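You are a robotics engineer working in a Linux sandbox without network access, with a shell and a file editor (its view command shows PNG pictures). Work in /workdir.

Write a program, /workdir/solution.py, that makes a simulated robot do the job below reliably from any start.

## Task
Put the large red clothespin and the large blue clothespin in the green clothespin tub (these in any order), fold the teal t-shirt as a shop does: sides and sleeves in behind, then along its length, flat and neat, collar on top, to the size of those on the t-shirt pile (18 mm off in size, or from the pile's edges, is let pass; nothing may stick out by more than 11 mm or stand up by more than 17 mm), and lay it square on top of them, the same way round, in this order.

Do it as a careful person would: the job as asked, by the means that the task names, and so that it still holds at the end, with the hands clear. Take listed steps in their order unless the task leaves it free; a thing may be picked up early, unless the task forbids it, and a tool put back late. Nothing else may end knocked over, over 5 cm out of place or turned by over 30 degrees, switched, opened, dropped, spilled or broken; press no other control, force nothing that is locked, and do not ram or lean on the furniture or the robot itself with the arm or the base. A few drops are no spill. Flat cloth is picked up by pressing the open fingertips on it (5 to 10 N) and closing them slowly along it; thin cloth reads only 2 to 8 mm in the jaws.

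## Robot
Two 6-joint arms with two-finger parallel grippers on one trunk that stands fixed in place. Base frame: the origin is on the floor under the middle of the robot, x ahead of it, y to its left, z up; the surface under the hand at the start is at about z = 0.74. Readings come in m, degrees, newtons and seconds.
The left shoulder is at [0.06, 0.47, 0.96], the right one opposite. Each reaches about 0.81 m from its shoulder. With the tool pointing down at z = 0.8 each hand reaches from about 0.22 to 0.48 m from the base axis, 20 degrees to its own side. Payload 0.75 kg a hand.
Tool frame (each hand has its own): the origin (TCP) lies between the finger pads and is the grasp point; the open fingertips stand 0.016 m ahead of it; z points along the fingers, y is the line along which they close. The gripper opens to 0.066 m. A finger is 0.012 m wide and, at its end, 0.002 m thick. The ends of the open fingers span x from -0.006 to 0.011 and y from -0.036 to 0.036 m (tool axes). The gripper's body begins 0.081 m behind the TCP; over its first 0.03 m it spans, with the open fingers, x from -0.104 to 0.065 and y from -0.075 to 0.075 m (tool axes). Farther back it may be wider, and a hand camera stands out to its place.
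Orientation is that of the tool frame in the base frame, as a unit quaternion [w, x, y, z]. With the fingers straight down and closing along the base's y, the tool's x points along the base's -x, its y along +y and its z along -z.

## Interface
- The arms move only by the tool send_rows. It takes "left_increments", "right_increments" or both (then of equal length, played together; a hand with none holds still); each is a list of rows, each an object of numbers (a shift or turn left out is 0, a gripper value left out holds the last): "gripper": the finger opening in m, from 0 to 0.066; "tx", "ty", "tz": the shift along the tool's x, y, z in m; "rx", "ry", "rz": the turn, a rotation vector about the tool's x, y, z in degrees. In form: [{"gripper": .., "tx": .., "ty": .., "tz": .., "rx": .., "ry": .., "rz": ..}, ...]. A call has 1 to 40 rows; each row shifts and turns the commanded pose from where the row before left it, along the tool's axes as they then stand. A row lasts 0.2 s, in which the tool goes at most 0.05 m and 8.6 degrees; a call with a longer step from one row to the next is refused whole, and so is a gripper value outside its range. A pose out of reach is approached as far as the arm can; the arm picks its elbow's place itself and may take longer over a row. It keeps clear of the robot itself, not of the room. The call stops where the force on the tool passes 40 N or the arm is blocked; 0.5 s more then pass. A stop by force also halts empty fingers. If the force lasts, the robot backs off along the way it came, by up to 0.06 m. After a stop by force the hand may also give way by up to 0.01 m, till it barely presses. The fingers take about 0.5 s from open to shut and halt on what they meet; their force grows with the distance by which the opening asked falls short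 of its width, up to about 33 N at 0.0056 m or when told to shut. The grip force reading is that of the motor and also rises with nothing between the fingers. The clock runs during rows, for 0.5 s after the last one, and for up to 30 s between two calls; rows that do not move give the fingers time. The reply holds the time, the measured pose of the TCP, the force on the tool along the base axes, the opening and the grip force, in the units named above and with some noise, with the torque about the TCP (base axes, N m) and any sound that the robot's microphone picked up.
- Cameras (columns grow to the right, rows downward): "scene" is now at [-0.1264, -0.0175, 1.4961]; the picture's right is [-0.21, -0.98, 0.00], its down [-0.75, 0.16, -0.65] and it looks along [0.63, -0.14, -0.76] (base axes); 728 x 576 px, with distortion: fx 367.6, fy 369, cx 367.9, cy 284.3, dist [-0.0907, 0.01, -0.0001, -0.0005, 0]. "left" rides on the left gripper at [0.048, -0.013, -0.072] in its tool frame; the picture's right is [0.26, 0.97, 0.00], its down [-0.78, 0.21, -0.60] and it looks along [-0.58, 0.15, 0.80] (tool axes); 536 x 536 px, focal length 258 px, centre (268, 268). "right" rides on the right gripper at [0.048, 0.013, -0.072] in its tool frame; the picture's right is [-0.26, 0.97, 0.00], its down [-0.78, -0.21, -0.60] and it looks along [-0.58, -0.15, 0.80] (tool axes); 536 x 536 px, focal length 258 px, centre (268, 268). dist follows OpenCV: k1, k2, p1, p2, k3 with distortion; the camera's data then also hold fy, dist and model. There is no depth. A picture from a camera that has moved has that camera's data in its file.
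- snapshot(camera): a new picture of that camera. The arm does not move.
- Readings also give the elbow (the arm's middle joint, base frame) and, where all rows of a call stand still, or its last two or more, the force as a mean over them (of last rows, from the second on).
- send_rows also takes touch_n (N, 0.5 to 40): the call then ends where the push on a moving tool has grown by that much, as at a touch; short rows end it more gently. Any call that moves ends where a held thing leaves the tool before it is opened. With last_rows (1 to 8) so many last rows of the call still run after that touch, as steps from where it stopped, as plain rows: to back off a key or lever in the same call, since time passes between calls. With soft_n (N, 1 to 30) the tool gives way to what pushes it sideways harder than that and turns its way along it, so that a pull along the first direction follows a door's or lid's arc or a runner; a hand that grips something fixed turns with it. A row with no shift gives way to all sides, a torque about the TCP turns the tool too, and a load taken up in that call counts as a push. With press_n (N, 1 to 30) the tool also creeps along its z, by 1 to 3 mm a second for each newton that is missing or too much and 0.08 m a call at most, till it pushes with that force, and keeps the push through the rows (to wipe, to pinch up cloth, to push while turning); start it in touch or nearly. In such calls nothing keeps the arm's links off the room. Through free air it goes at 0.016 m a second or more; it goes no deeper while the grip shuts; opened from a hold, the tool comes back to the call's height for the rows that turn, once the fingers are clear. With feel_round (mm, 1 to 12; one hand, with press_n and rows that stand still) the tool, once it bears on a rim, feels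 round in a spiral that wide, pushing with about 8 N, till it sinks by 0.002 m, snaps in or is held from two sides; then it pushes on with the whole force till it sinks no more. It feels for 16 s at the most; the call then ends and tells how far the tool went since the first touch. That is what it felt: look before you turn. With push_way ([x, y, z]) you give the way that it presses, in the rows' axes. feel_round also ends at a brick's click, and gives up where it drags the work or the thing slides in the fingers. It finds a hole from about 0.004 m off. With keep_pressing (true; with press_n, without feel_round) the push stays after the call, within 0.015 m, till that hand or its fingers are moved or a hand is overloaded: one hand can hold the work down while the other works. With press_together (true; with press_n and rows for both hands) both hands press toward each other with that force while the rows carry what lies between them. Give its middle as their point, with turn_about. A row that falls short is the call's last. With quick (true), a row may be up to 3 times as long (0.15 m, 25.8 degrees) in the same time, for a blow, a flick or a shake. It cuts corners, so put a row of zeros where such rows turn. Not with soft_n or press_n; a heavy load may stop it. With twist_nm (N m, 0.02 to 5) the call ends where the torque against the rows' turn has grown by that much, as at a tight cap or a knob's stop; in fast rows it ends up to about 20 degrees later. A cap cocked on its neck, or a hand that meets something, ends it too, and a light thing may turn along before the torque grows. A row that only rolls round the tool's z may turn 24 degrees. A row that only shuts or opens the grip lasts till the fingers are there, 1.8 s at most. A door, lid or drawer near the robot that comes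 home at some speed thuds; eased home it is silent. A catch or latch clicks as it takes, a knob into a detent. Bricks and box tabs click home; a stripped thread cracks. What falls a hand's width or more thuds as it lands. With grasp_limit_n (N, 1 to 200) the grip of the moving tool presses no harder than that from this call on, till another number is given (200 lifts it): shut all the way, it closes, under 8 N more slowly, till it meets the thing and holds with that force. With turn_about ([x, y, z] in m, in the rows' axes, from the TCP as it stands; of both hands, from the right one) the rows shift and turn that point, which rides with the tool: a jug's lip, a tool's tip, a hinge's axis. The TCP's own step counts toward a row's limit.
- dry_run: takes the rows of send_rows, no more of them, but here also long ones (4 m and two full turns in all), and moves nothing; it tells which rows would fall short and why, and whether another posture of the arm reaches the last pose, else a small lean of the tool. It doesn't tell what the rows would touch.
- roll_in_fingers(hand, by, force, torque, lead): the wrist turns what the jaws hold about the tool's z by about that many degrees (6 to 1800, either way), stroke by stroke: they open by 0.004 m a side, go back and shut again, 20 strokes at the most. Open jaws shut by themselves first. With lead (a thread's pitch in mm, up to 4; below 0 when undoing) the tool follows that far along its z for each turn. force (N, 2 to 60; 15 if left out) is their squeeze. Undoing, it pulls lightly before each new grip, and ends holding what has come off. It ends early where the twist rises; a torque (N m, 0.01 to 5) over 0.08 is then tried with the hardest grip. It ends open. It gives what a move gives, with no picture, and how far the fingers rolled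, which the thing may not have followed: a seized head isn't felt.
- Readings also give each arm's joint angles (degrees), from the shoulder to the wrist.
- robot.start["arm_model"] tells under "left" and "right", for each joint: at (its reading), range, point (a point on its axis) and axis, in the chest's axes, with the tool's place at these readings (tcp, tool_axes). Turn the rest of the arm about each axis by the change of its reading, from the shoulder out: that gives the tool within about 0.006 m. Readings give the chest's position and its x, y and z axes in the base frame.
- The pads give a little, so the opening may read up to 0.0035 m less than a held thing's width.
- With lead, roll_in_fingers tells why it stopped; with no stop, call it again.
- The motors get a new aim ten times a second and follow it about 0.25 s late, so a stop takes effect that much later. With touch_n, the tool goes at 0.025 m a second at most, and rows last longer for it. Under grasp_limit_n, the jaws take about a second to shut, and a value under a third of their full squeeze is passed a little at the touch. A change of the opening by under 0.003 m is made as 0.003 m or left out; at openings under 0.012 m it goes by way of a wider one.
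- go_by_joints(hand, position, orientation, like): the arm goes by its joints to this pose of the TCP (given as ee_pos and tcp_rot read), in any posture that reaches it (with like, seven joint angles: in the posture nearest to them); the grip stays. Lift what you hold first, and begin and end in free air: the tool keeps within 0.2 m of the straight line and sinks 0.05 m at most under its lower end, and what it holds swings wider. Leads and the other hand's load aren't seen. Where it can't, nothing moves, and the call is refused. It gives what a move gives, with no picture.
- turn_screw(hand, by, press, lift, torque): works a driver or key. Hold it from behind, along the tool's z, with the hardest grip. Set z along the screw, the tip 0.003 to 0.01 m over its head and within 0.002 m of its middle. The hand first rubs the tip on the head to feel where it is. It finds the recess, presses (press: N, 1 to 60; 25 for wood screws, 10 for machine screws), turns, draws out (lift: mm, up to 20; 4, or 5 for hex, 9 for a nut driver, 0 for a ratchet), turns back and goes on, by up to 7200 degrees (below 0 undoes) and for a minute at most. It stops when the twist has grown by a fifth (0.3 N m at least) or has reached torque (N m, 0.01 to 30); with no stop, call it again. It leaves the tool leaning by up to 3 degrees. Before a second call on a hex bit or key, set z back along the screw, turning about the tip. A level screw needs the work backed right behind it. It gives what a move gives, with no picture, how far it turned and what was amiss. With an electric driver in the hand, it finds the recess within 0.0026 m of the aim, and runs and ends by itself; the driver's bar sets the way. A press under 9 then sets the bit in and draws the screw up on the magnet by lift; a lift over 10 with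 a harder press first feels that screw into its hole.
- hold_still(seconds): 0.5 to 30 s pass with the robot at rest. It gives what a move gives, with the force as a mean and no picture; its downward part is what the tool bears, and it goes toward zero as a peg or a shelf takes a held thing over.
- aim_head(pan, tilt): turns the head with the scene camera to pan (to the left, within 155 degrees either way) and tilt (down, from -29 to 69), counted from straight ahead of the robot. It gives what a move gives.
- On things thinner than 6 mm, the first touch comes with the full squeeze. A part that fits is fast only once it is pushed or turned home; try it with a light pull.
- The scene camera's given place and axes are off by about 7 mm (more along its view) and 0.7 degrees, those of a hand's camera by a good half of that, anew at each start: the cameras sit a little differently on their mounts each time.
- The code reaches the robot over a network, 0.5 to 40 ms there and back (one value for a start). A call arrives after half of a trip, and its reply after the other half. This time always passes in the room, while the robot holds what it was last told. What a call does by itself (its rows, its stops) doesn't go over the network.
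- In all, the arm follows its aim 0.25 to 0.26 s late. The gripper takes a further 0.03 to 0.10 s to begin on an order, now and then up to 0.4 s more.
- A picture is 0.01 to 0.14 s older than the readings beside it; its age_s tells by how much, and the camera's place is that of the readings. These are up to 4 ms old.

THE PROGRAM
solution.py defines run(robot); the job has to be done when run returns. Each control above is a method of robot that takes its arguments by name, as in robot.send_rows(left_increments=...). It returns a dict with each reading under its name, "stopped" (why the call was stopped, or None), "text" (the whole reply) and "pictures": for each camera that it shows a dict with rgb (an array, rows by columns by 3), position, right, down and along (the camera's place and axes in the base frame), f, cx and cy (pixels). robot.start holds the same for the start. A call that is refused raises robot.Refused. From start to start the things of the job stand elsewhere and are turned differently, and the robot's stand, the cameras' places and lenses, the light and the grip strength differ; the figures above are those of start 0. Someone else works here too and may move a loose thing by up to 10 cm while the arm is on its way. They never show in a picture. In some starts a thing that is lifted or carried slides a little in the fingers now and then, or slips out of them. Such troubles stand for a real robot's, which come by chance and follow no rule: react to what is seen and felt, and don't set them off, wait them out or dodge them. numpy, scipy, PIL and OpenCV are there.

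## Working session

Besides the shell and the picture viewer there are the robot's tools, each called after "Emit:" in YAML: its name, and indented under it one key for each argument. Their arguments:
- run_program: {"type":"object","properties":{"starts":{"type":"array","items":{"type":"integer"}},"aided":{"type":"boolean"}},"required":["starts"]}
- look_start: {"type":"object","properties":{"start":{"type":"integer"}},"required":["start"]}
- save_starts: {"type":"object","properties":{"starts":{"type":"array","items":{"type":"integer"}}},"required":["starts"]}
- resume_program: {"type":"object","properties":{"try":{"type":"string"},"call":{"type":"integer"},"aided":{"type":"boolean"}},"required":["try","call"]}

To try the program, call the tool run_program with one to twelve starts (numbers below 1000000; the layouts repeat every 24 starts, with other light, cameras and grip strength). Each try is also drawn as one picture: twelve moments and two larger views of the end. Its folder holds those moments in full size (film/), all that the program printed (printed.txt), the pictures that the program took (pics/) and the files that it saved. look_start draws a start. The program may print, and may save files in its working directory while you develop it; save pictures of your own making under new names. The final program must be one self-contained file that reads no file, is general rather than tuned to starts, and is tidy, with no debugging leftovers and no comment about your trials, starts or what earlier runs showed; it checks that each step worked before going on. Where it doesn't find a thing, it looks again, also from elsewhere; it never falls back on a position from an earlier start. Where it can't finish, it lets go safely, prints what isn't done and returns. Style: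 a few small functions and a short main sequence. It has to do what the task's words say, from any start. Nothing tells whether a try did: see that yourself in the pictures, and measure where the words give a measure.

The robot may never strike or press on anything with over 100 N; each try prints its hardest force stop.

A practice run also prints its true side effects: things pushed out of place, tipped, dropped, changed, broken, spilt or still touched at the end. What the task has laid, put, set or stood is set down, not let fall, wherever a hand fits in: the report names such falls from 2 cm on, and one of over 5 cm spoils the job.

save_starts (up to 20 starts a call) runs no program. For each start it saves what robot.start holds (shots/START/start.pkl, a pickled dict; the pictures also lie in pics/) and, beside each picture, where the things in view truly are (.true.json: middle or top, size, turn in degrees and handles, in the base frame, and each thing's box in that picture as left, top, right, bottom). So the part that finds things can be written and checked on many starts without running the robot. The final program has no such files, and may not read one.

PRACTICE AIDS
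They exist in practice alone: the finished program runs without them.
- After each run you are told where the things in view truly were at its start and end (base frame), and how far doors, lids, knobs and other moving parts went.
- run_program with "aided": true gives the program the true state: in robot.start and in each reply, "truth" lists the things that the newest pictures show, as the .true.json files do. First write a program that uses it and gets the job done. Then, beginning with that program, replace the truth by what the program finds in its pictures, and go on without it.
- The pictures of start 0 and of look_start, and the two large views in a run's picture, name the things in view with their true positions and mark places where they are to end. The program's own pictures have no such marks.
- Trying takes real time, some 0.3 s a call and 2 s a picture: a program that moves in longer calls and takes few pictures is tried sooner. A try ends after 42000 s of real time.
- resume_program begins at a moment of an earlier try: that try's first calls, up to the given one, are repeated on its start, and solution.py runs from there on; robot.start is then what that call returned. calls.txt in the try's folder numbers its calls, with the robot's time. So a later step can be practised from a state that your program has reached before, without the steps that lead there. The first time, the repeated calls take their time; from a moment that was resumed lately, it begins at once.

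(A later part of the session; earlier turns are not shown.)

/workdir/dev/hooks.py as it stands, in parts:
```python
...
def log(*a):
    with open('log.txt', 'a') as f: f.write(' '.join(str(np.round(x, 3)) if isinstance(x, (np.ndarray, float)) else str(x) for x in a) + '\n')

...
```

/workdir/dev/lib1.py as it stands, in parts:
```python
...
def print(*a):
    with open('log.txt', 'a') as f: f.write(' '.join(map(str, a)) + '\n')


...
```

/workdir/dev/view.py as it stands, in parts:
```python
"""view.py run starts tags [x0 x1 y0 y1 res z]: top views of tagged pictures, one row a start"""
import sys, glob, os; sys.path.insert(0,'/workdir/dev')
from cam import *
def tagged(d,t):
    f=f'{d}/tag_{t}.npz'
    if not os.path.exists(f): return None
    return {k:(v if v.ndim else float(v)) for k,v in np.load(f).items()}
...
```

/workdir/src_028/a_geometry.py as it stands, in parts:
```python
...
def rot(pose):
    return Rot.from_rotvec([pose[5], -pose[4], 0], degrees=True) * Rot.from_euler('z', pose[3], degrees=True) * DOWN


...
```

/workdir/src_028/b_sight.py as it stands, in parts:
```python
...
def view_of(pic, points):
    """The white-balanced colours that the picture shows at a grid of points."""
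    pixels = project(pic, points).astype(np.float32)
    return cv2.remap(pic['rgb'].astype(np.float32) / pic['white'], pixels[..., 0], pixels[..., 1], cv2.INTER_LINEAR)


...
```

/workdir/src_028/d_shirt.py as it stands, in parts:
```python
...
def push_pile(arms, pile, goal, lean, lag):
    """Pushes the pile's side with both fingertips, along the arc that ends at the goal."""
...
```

View /tmp/m.png

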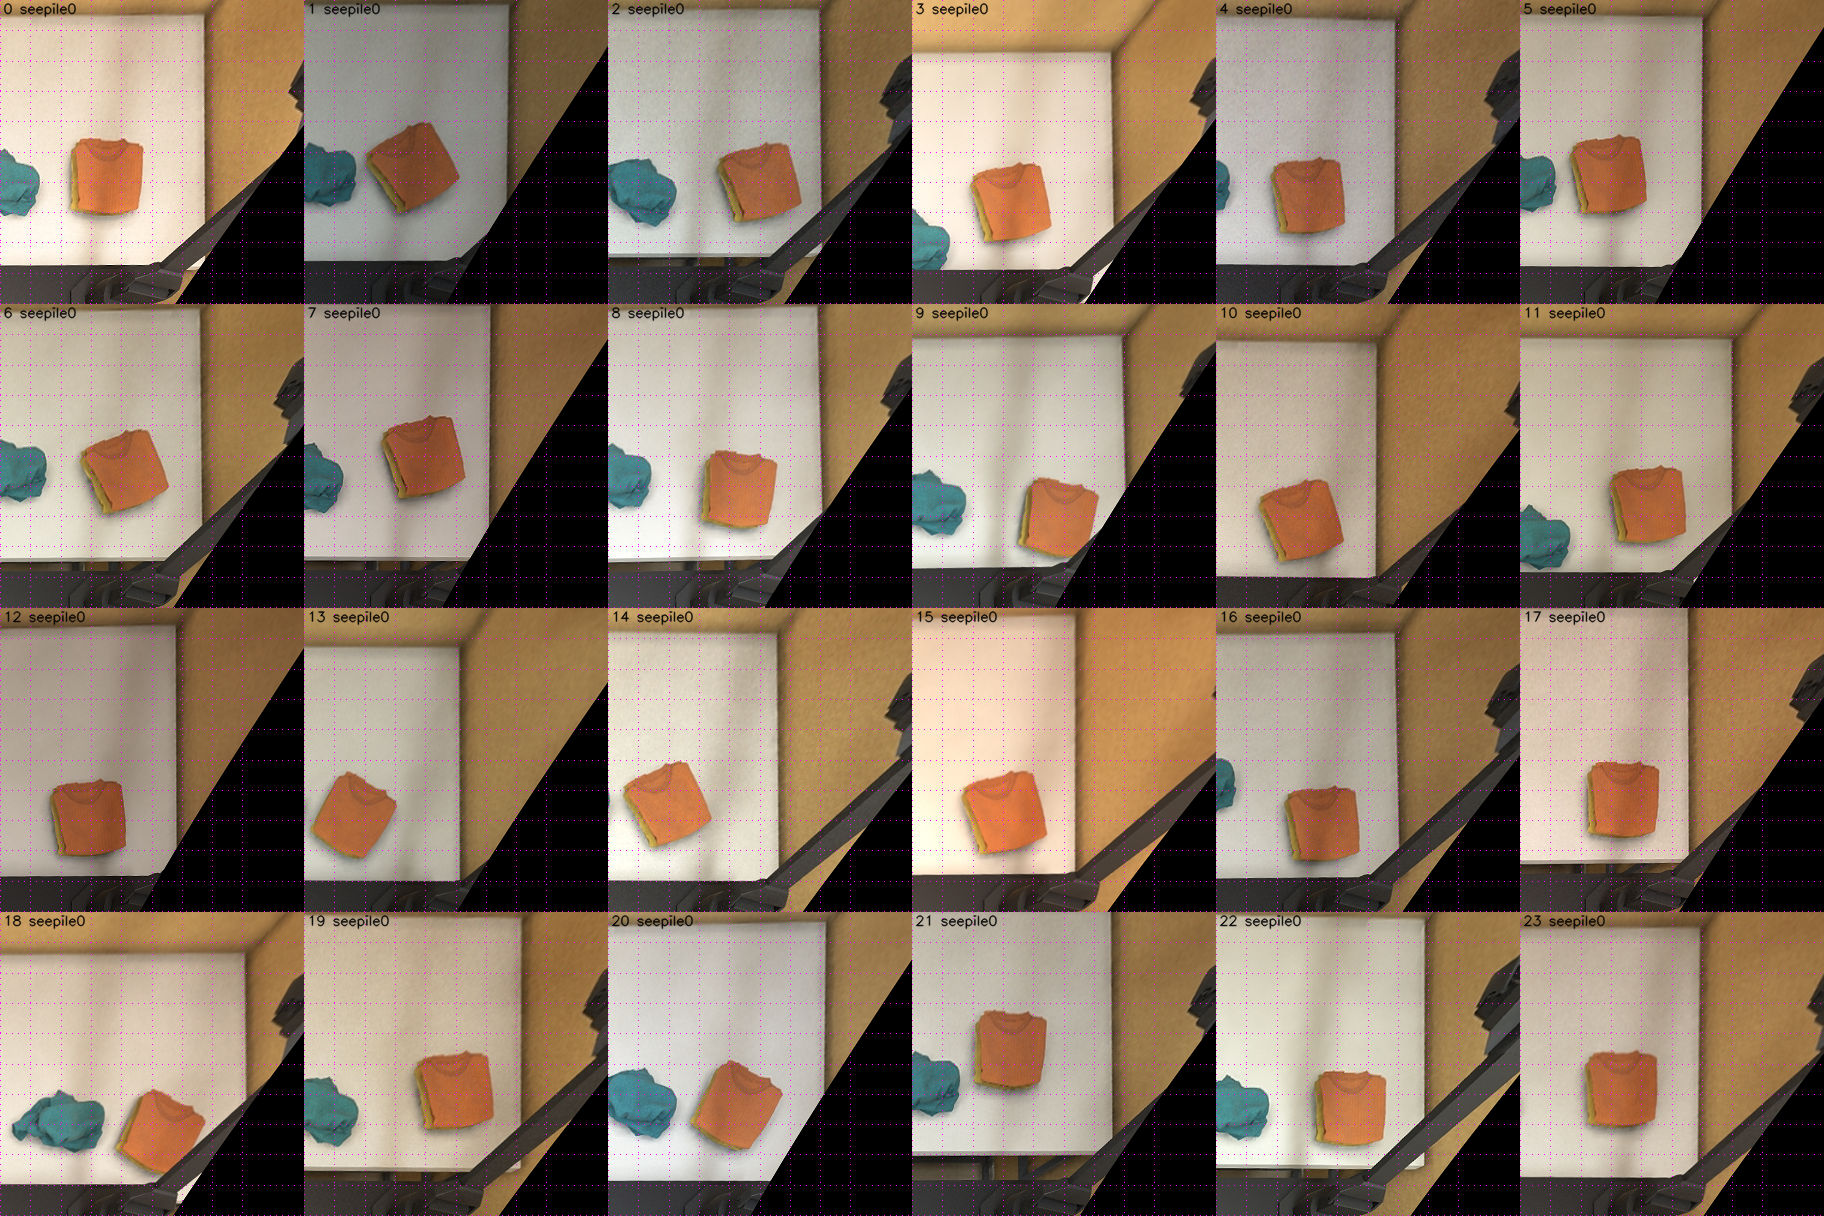

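```bash
cd /workdir; cat > dev/S.py <<'E'
import sys,re,glob,os,types; sys.path.insert(0,'/workdir/dev')
from view import *
def source(d='src'):
    S=types.ModuleType('S'); exec(''.join(open(f'/workdir/{d}/{f}.py').read() for f in ('a_geometry','b_sight','c_arms','d_shirt')),S.__dict__); return S
S=source()
def starts(run): return sorted([int(d.split('start')[-1]) for d in glob.glob(f'/workdir/runs/{run}_start*')])
def logs(*runs):
    for run in runs:
        for s in starts(run):
            d=f'/workdir/runs/{run}_start{s}'
            if os.path.exists(d+'/log.txt'): yield run,s,d,open(d+'/log.txt').read()
def sheet(ims,cols,name='/tmp/m.png'):
    ims=list(ims)
    while len(ims)%cols: ims.append(np.zeros_like(ims[0]))
    cv2.imwrite(name,np.vstack([np.hstack(ims[k:k+cols]) for k in range(0,len(ims),cols)]))
E
cat > /tmp/r1.py <<'E'
import sys; sys.path.insert(0,'/workdir/dev')
from S import *
class A:
    def play(s,*legs): s.legs=legs
for run,s,d,L in logs('026','027','028'):
    m=re.search(r'>> push_pile (.*)',L)
    if not m: continue
    a=eval(m[1]); pile=(np.array(a[0][0]),a[0][1]); goal=(np.array(a[1][0]),a[1][1])
    arms=A(); S.push_pile(arms,pile,goal,15,0.003)
    p=tagged(d,'seepile0'); G=np.stack(np.meshgrid(np.arange(0.65,0.85,0.002),np.arange(-1.2,0,0.002),[0.74],indexing='ij'),-1)[:,:,0]
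    view=S.view_of(p,G); white=(view.min(2)>0.45)&(view.min(2)>0.75*view.max(2)); edge=G[0,np.argmax(white.mean(0)>0.3),1]
    out=[]
    for k in (0,1):
        pose=arms.legs[k][0]['right']; R=S.rot(pose)
        body=pose[:3]+R.apply([[x,y,z] for x,y in((0.065,0.02),(0.065,-0.02),(0.03,0.075),(0.03,-0.075)) for z in(-0.081,-0.111)]); w=pose[:3]-R.apply([0,0,0.2])
        out.append(f'{np.round(pose[:3],3)} {np.round(pose[3:])} body {(body[:,1].min()-edge)*1000:4.0f} wrist {(w[1]-edge)*1000:4.0f}')
    e=L[m.end():L.index('<< box',m.end())] if '<< box' in L[m.end():] else L[m.end():m.end()+600]
    print(run,s,f'edge {edge:.3f}',out[1],'| hi',out[0][-21:],re.findall(r'!! ([^|]*(?:leant|touch|knock|brush)[^|]*)',e))
E
python3 /tmp/r1.py
```

```text
026 1 edge -0.868 [ 0.566 -0.691  0.763] [122.  -4.  14.] body   86 wrist  127 | hi  body   88 wrist  131 []
026 3 edge -0.856 [ 0.437 -0.666  0.76 ] [103.  -3.  15.] body   96 wrist  140 | hi  body   96 wrist  140 []
026 5 edge -0.798 [ 0.533 -0.639  0.76 ] [100.  -3.  15.] body   65 wrist  108 | hi  body   65 wrist  108 []
026 6 edge -0.860 [ 0.579 -0.732  0.763] [113.  11.  21.] body   26 wrist   58 | hi  body   27 wrist   61 []
026 10 edge -0.726 [ 0.374 -0.625  0.76 ] [108.  -5.  14.] body    7 wrist   51 | hi  body    7 wrist   51 []
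026 15 edge -0.734 [ 0.414 -0.65   0.76 ] [107.  -4.  14.] body   -9 wrist   35 | hi  body   -9 wrist   35 []
026 16 edge -0.794 [ 0.386 -0.694  0.76 ] [97. -2. 15.] body    7 wrist   49 | hi  body    7 wrist   49 []
026 23 edge -0.788 [ 0.515 -0.649  0.76 ] [93. -1. 15.] body   47 wrist   88 | hi  body   47 wrist   88 []
027 2 edge -0.898 [ 0.515 -0.823  0.763] [106.  13.  19.] body  -26 wrist    9 | hi  body  -23 wrist   15 []
027 8 edge -0.896 [ 0.472 -0.767  0.76 ] [84.  2. 15.] body   36 wrist   77 | hi  body   36 wrist   77 []
027 9 edge -0.896 [ 0.346 -0.812  0.76 ] [79.  3. 15.] body  -10 wrist   33 | hi  body  -10 wrist   33 []
027 11 edge -0.896 [ 0.435 -0.762  0.76 ] [96. -2. 15.] body   41 wrist   83 | hi  body   41 wrist   83 []
027 12 edge -0.778 [ 0.395 -0.622  0.76 ] [98. -2. 15.] body   63 wrist  105 | hi  body   63 wrist  105 []
027 13 edge -0.710 [ 0.377 -0.514  0.76 ] [61.  7. 13.] body  107 wrist  151 | hi  body  107 wrist  151 []
027 14 edge -0.756 [ 0.496 -0.531  0.76 ] [117.  -7.  13.] body  134 wrist  179 | hi  body  134 wrist  179 []
027 18 edge -1.006 [ 0.318 -0.847  0.76 ] [65.  6. 14.] body   68 wrist  112 | hi  body   68 wrist  112 []
027 19 edge -0.912 [ 0.508 -0.833  0.763] [98. 12. 17.] body  -17 wrist   22 | hi  body  -14 wrist   28 []
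027 20 edge -0.912 [ 0.395 -0.735  0.76 ] [63.  7. 13.] body   86 wrist  131 | hi  body   86 wrist  131 []
027 21 edge -0.856 [ 0.639 -0.666  0.763] [87. 14. 14.] body   99 wrist  141 | hi  body  100 wrist  145 []
027 22 edge -0.886 [ 0.424 -0.783  0.76 ] [89.  0. 15.] body   11 wrist   52 | hi  body   11 wrist   52 []
028 0 edge -0.872 [ 0.508 -0.688  0.76 ] [89.  0. 15.] body   92 wrist  132 | hi  body   92 wrist  132 []
028 1 edge -0.868 [ 0.567 -0.687  0.762] [121.  -4.  14.] body   90 wrist  133 | hi  body   92 wrist  137 []
028 3 edge -0.856 [ 0.443 -0.664  0.76 ] [103.  -3.  15.] body   99 wrist  142 | hi  body   99 wrist  142 []
028 4 edge -0.786 [ 0.431 -0.654  0.76 ] [98. -2. 15.] body   39 wrist   81 | hi  body   39 wrist   81 []
028 5 edge -0.798 [ 0.534 -0.637  0.76 ] [100.  -3.  15.] body   67 wrist  110 | hi  body   67 wrist  110 []
028 6 edge -0.860 [ 0.583 -0.732  0.763] [113.  12.  21.] body   25 wrist   57 | hi  body   27 wrist   61 []
028 7 edge -0.810 [ 0.613 -0.73   0.762] [107.  23.  23.] body  -25 wrist    4 | hi  body  -25 wrist    5 ['the right forearm leant on something, up to 11 N ']
028 10 edge -0.726 [ 0.382 -0.621  0.76 ] [108.  -5.  14.] body   11 wrist   56 | hi  body   11 wrist   56 []
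028 16 edge -0.794 [ 0.381 -0.693  0.76 ] [96. -2. 15.] body    8 wrist   49 | hi  body    8 wrist   49 []
028 17 edge -0.752 [ 0.45  -0.688  0.76 ] [90.  0. 15.] body  -27 wrist   13 | hi  body  -27 wrist   13 []
028 23 edge -0.788 [ 0.515 -0.649  0.76 ] [93. -1. 15.] body   47 wrist   88 | hi  body   47 wrist   88 []
```

```bash
cd /workdir; python3 /tmp/q10.py | cut -c1-220; COLS=6 python3 dev/view.py 028 0,1,5,6,10,17 @d0L,@d0R,@d1L,@d1R 0 0.3 0 0.3 0.001; cp /tmp/m.png /tmp/m2.png;  COLS=10 RES=0.0017 python3 dev/pk.py 028 all d0,d1,d2,d3,d4
```

```text
0 d0 l cam [-102  150   61] tip   -83 edge  -109 r cam [-105 -152   57] tip   -89 edge  -105 | in   26  16 skew   10 neck -3 
0 d1 l cam [-105  152   66] tip   -84 edge  -110 r cam [-103 -155   57] tip   -88 edge  -105 | in   26  17 skew    9 neck -1 
0 d2 l cam [-97 152  67] tip   -77 edge  -109 r cam [-113 -154   58] tip   -97 edge  -105 | in   32   8 skew   24 neck -19 
0 d3 l cam [-107  150   69] tip   -90 edge  -110 r cam [ -98 -154   61] tip   -80 edge  -106 | in   20  26 skew   -6 neck 12 
0 pulled l cam [-106  153   62] tip   -86 edge  -109 r cam [-105 -160   58] tip   -90 edge  -105 | in   23  15 skew    7 neck -1 true near L -111 R -114 skew 3
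0 pulledb l cam [-109  157   62] tip   -87 edge  -108 r cam [-112 -153   58] tip   -96 edge  -105 | in   21   9 skew   12 neck -6 true near L -108 R -120 skew 12
1 d0 l cam [-110  146   81] tip   -88 edge  -107 r cam [-110 -143   56] tip   -90 edge  -112 | in   19  22 skew   -4 neck 14 
1 d1 l cam [-110  149   82] tip   -90 edge  -106 r cam [-110 -144   55] tip   -90 edge  -112 | in   16  22 skew   -6 neck 23 
1 d2 l cam [-104  148   82] tip   -84 edge  -106 r cam [-120 -145   56] tip   -99 edge  -113 | in   22  14 skew    9 neck 4 
1 d3 l cam [-116  149   82] tip   -95 edge  -106 r cam [-100 -144   52] tip   -81 edge  -113 | in   11  32 skew  -21 neck 39 
1 pulled l cam [-111  135   78] tip   -91 edge  -107 r cam [-111 -166   50] tip   -91 edge  -114 | in   16  23 skew   -7 neck -3 true near L -125 R -111 skew -14
1 pulledb l cam [-110  144   67] tip   -92 edge  -104 r cam [-111 -153   57] tip   -93 edge  -110 | in   12  17 skew   -5 neck -4 true near L -122 R -118 skew -4
3 d0 l cam [-110  149   65] tip   -87 edge  -116 r cam [-107 -144   63] tip   -92 edge  -122 | in   29  30 skew   -2 neck -10 
3 d1 l cam [-111  149   71] tip   -87 edge  -116 r cam [-107 -146   63] tip   -92 edge  -122 | in   29  30 skew   -1 neck -8 
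3 d2 l cam [-105  149   70] tip   -81 edge  -115 r cam [-112 -147   60] tip   -99 edge  -122 | in   34  23 skew   11 neck -30 
3 d3 l cam [-115  149   70] tip   -91 edge  -117 r cam [ -97 -146   58] tip   -82 edge  -123 | in   25  41 skew  -15 neck 4 
3 pulled l cam [-115  138   63] tip   -92 edge  -118 r cam [-108 -164   58] tip   -97 edge  -123 | in   26  26 skew   -0 neck -29 true near L -101 R -116 skew 15
4 d0 l cam [-106  141   77] tip   -84 edge  -101 r cam [-106 -154   57] tip   -87 edge   -89 | in   17   2 skew   16 neck 12 
4 d1 l cam [-107  145   76] tip   -84 edge  -101 r cam [-104 -156   58] tip   -86 edge   -88 | in   17   2 skew   15 neck 21 
4 d2 l cam [-99 144  77] tip   -76 edge  -101 r cam [-114 -157   59] tip   -96 edge   -85 | in   25 -11 skew   36 neck 14 
4 d3 l cam [-115  146   77] tip   -91 edge  -102 r cam [ -99 -157   60] tip   -78 edge   -90 | in   11  12 skew   -2 neck 49 
4 pulled l cam [-111  145   75] tip   -88 edge  -102 r cam [-108 -162   57] tip   -90 edge   -89 | in   14  -1 skew   15 neck 29 true near L -116 R -129 skew 13
4 pulledb l cam [-111  142   75] tip   -87 edge   -97 r cam [-108 -161   62] tip   -89 edge   -84 | in   10  -5 skew   15 neck 10 true near L -125 R -137 skew 12
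5 d0 l cam [-102  152   70] tip   -79 edge  -118 r cam [-105 -152   52] tip   -87 edge  -114 | in   39  27 skew   12 neck -28 
5 d1 l cam [-103  155   70] tip   -81 edge  -119 r cam [-105 -155   51] tip   -87 edge  -114 | in   38  27 skew   11 neck -26 
5 d2 l cam [-98 154  72] tip   -76 edge  -118 r cam [-117 -153   52] tip   -97 edge  -114 | in   42  17 skew   25 neck -43 
5 d3 l cam [-108  155   70] tip   -85 edge  -119 r cam [ -97 -154   47] tip   -79 edge  -113 | in   34  34 skew    0 neck -5 
5 pulled l cam [-114  156   68] tip   -91 edge  -129 r cam [-115 -159   46] tip   -97 edge  -122 | in   38  25 skew   12 neck -18 true near L -98 R -106 skew 8
5 pulledb l cam [-118  156   67] tip   -95 edge  -127 r cam [-119 -156   53] tip   -99 edge  -118 | in   32  19 skew   13 neck -15 true near L -102 R -117 skew 15
6 d0 l cam [-111  149   65] tip   -83 edge  -136 r cam [-113 -158   43] tip   -99 edge  -135 | in   53  36 skew   18 neck -27 
6 d1 l cam [-113  154   67] tip   -87 edge  -165 r cam [-114 -160   43] tip  -101 edge  -158 | in   78  58 skew   20 neck -25 
6 d2 l cam [-107  154   68] tip   -82 edge  -177 r cam [-122 -158   49] tip  -109 edge  -171 | in   95  62 skew   32 neck -41 
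6 d3 l cam [-118  153   67] tip   -91 edge  -180 r cam [-109 -160   51] tip   -93 edge  -179 | in   89  86 skew    3 neck -13 
6 pulled l cam [-112  133   56] tip   -85 edge  -170 r cam [-111 -186   40] tip   -99 edge  -180 | in   85  81 skew    4 neck -78 true near L 70 R 2 skew 68
10 d0 l cam [-111  152   76] tip   -82 edge  -108 r cam [-107 -148   65] tip   -91 edge  -105 | in   26  14 skew   12 neck -17 
10 d1 l cam [-110  155   76] tip   -81 edge  -108 r cam [-107 -150   66] tip   -91 edge  -105 | in   27  14 skew   13 neck -17 
10 d2 l cam [-104  154   77] tip   -76 edge  -108 r cam [-110 -150   66] tip   -98 edge  -105 | in   32   7 skew   25 neck -25 
10 d3 l cam [-115  154   77] tip   -86 edge  -108 r cam [ -97 -150   66] tip   -82 edge  -105 | in   22  23 skew   -2 neck 4 
10 pulled l cam [-115  143   73] tip   -88 edge  -108 r cam [-110 -168   62] tip   -98 edge  -105 | in   20   7 skew   13 neck -29 true near L -101 R -125 skew 24
10 pulledb l cam [-115  153   69] tip   -88 edge  -110 r cam [-105 -154   63] tip   -94 edge  -108 | in   22  14 skew    8 neck 0 true near L -101 R -127 skew 26
16 d0 l cam [-113  135   87] tip   -88 edge  -118 r cam [-108 -133   56] tip   -90 edge  -127 | in   30  37 skew   -7 neck -4 
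16 d1 l cam [-113  138   88] tip   -89 edge  -119 r cam [-110 -135   55] tip   -92 edge  -127 | in   30  35 skew   -6 neck -2 
16 d2 l cam [-108  138   89] tip   -84 edge  -119 r cam [-118 -136   55] tip  -100 edge  -128 | in   35  28 skew    7 neck -17 
16 d3 l cam [-118  139   89] tip   -92 edge  -119 r cam [-100 -134   49] tip   -83 edge  -127 | in   27  44 skew  -17 neck 14 
17 d0 l cam [-104  149   81] tip   -81 edge  -118 r cam [-105 -138   56] tip   -91 edge  -117 | in   37  26 skew   11 neck -19 
17 d1 l cam [-108  151   83] tip   -85 edge  -118 r cam [-106 -140   56] tip   -91 edge  -118 | in   34  27 skew    7 neck -14 
17 d2 l cam [-102  151   81] tip   -80 edge  -119 r cam [-112 -140   57] tip   -98 edge  -118 | in   39  20 skew   18 neck -20 
17 d3 l cam [-112  151   81] tip   -89 edge  -119 r cam [ -99 -141   59] tip   -83 edge  -118 | in   30  35 skew   -5 neck 11 
17 pulled l cam [-117  152   80] tip   -94 edge  -123 r cam [-110 -146   53] tip   -97 edge  -121 | in   29  24 skew    5 neck -13 true near L -93 R -110 skew 17
17 pulledb l cam [-122  149   80] tip  -100 edge  -120 r cam [-118 -143   62] tip  -104 edge  -120 | in   20  16 skew    4 neck -10 true near L -104 R -118 skew 14
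23 d0 l cam [-108  150   74] tip   -84 edge  -113 r cam [-110 -149   62] tip   -91 edge  -109 | in   29  18 skew   11 neck 27 
23 d1 l cam [-107  155   80] tip   -82 edge  -113 r cam [-109 -152   61] tip   -91 edge  -109 | in   31  18 skew   13 neck 32 
23 d2 l cam [-101  155   79] tip   -77 edge  -113 r cam [-119 -151   64] tip  -100 edge  -109 | in   36   9 skew   28 neck 13 
23 d3 l cam [-113  154   80] tip   -90 edge  -114 r cam [-100 -150   58] tip   -83 edge  -109 | in   24  26 skew   -2 neck 50 
23 pulled l cam [-119  156   76] tip   -94 edge  -116 r cam [-115 -157   58] tip  -100 edge  -109 | in   22   9 skew   14 neck 19 true near L -112 R -110 skew -2
23 pulledb l cam [-116  158   71] tip   -92 edge  -111 r cam [-113 -156   56] tip   -97 edge  -105 | in   19   8 skew   11 neck -4 true near L -114 R -126 skew 12
[   1.09490604 -132.323578  ] 9.701317207243331 5.709699449672292
[   0.73217901 -128.9340442 ] 8.201354901613648 4.78360880418621
[0.7326914  4.37743355] 10.188010382579886 8.81765147906954
```

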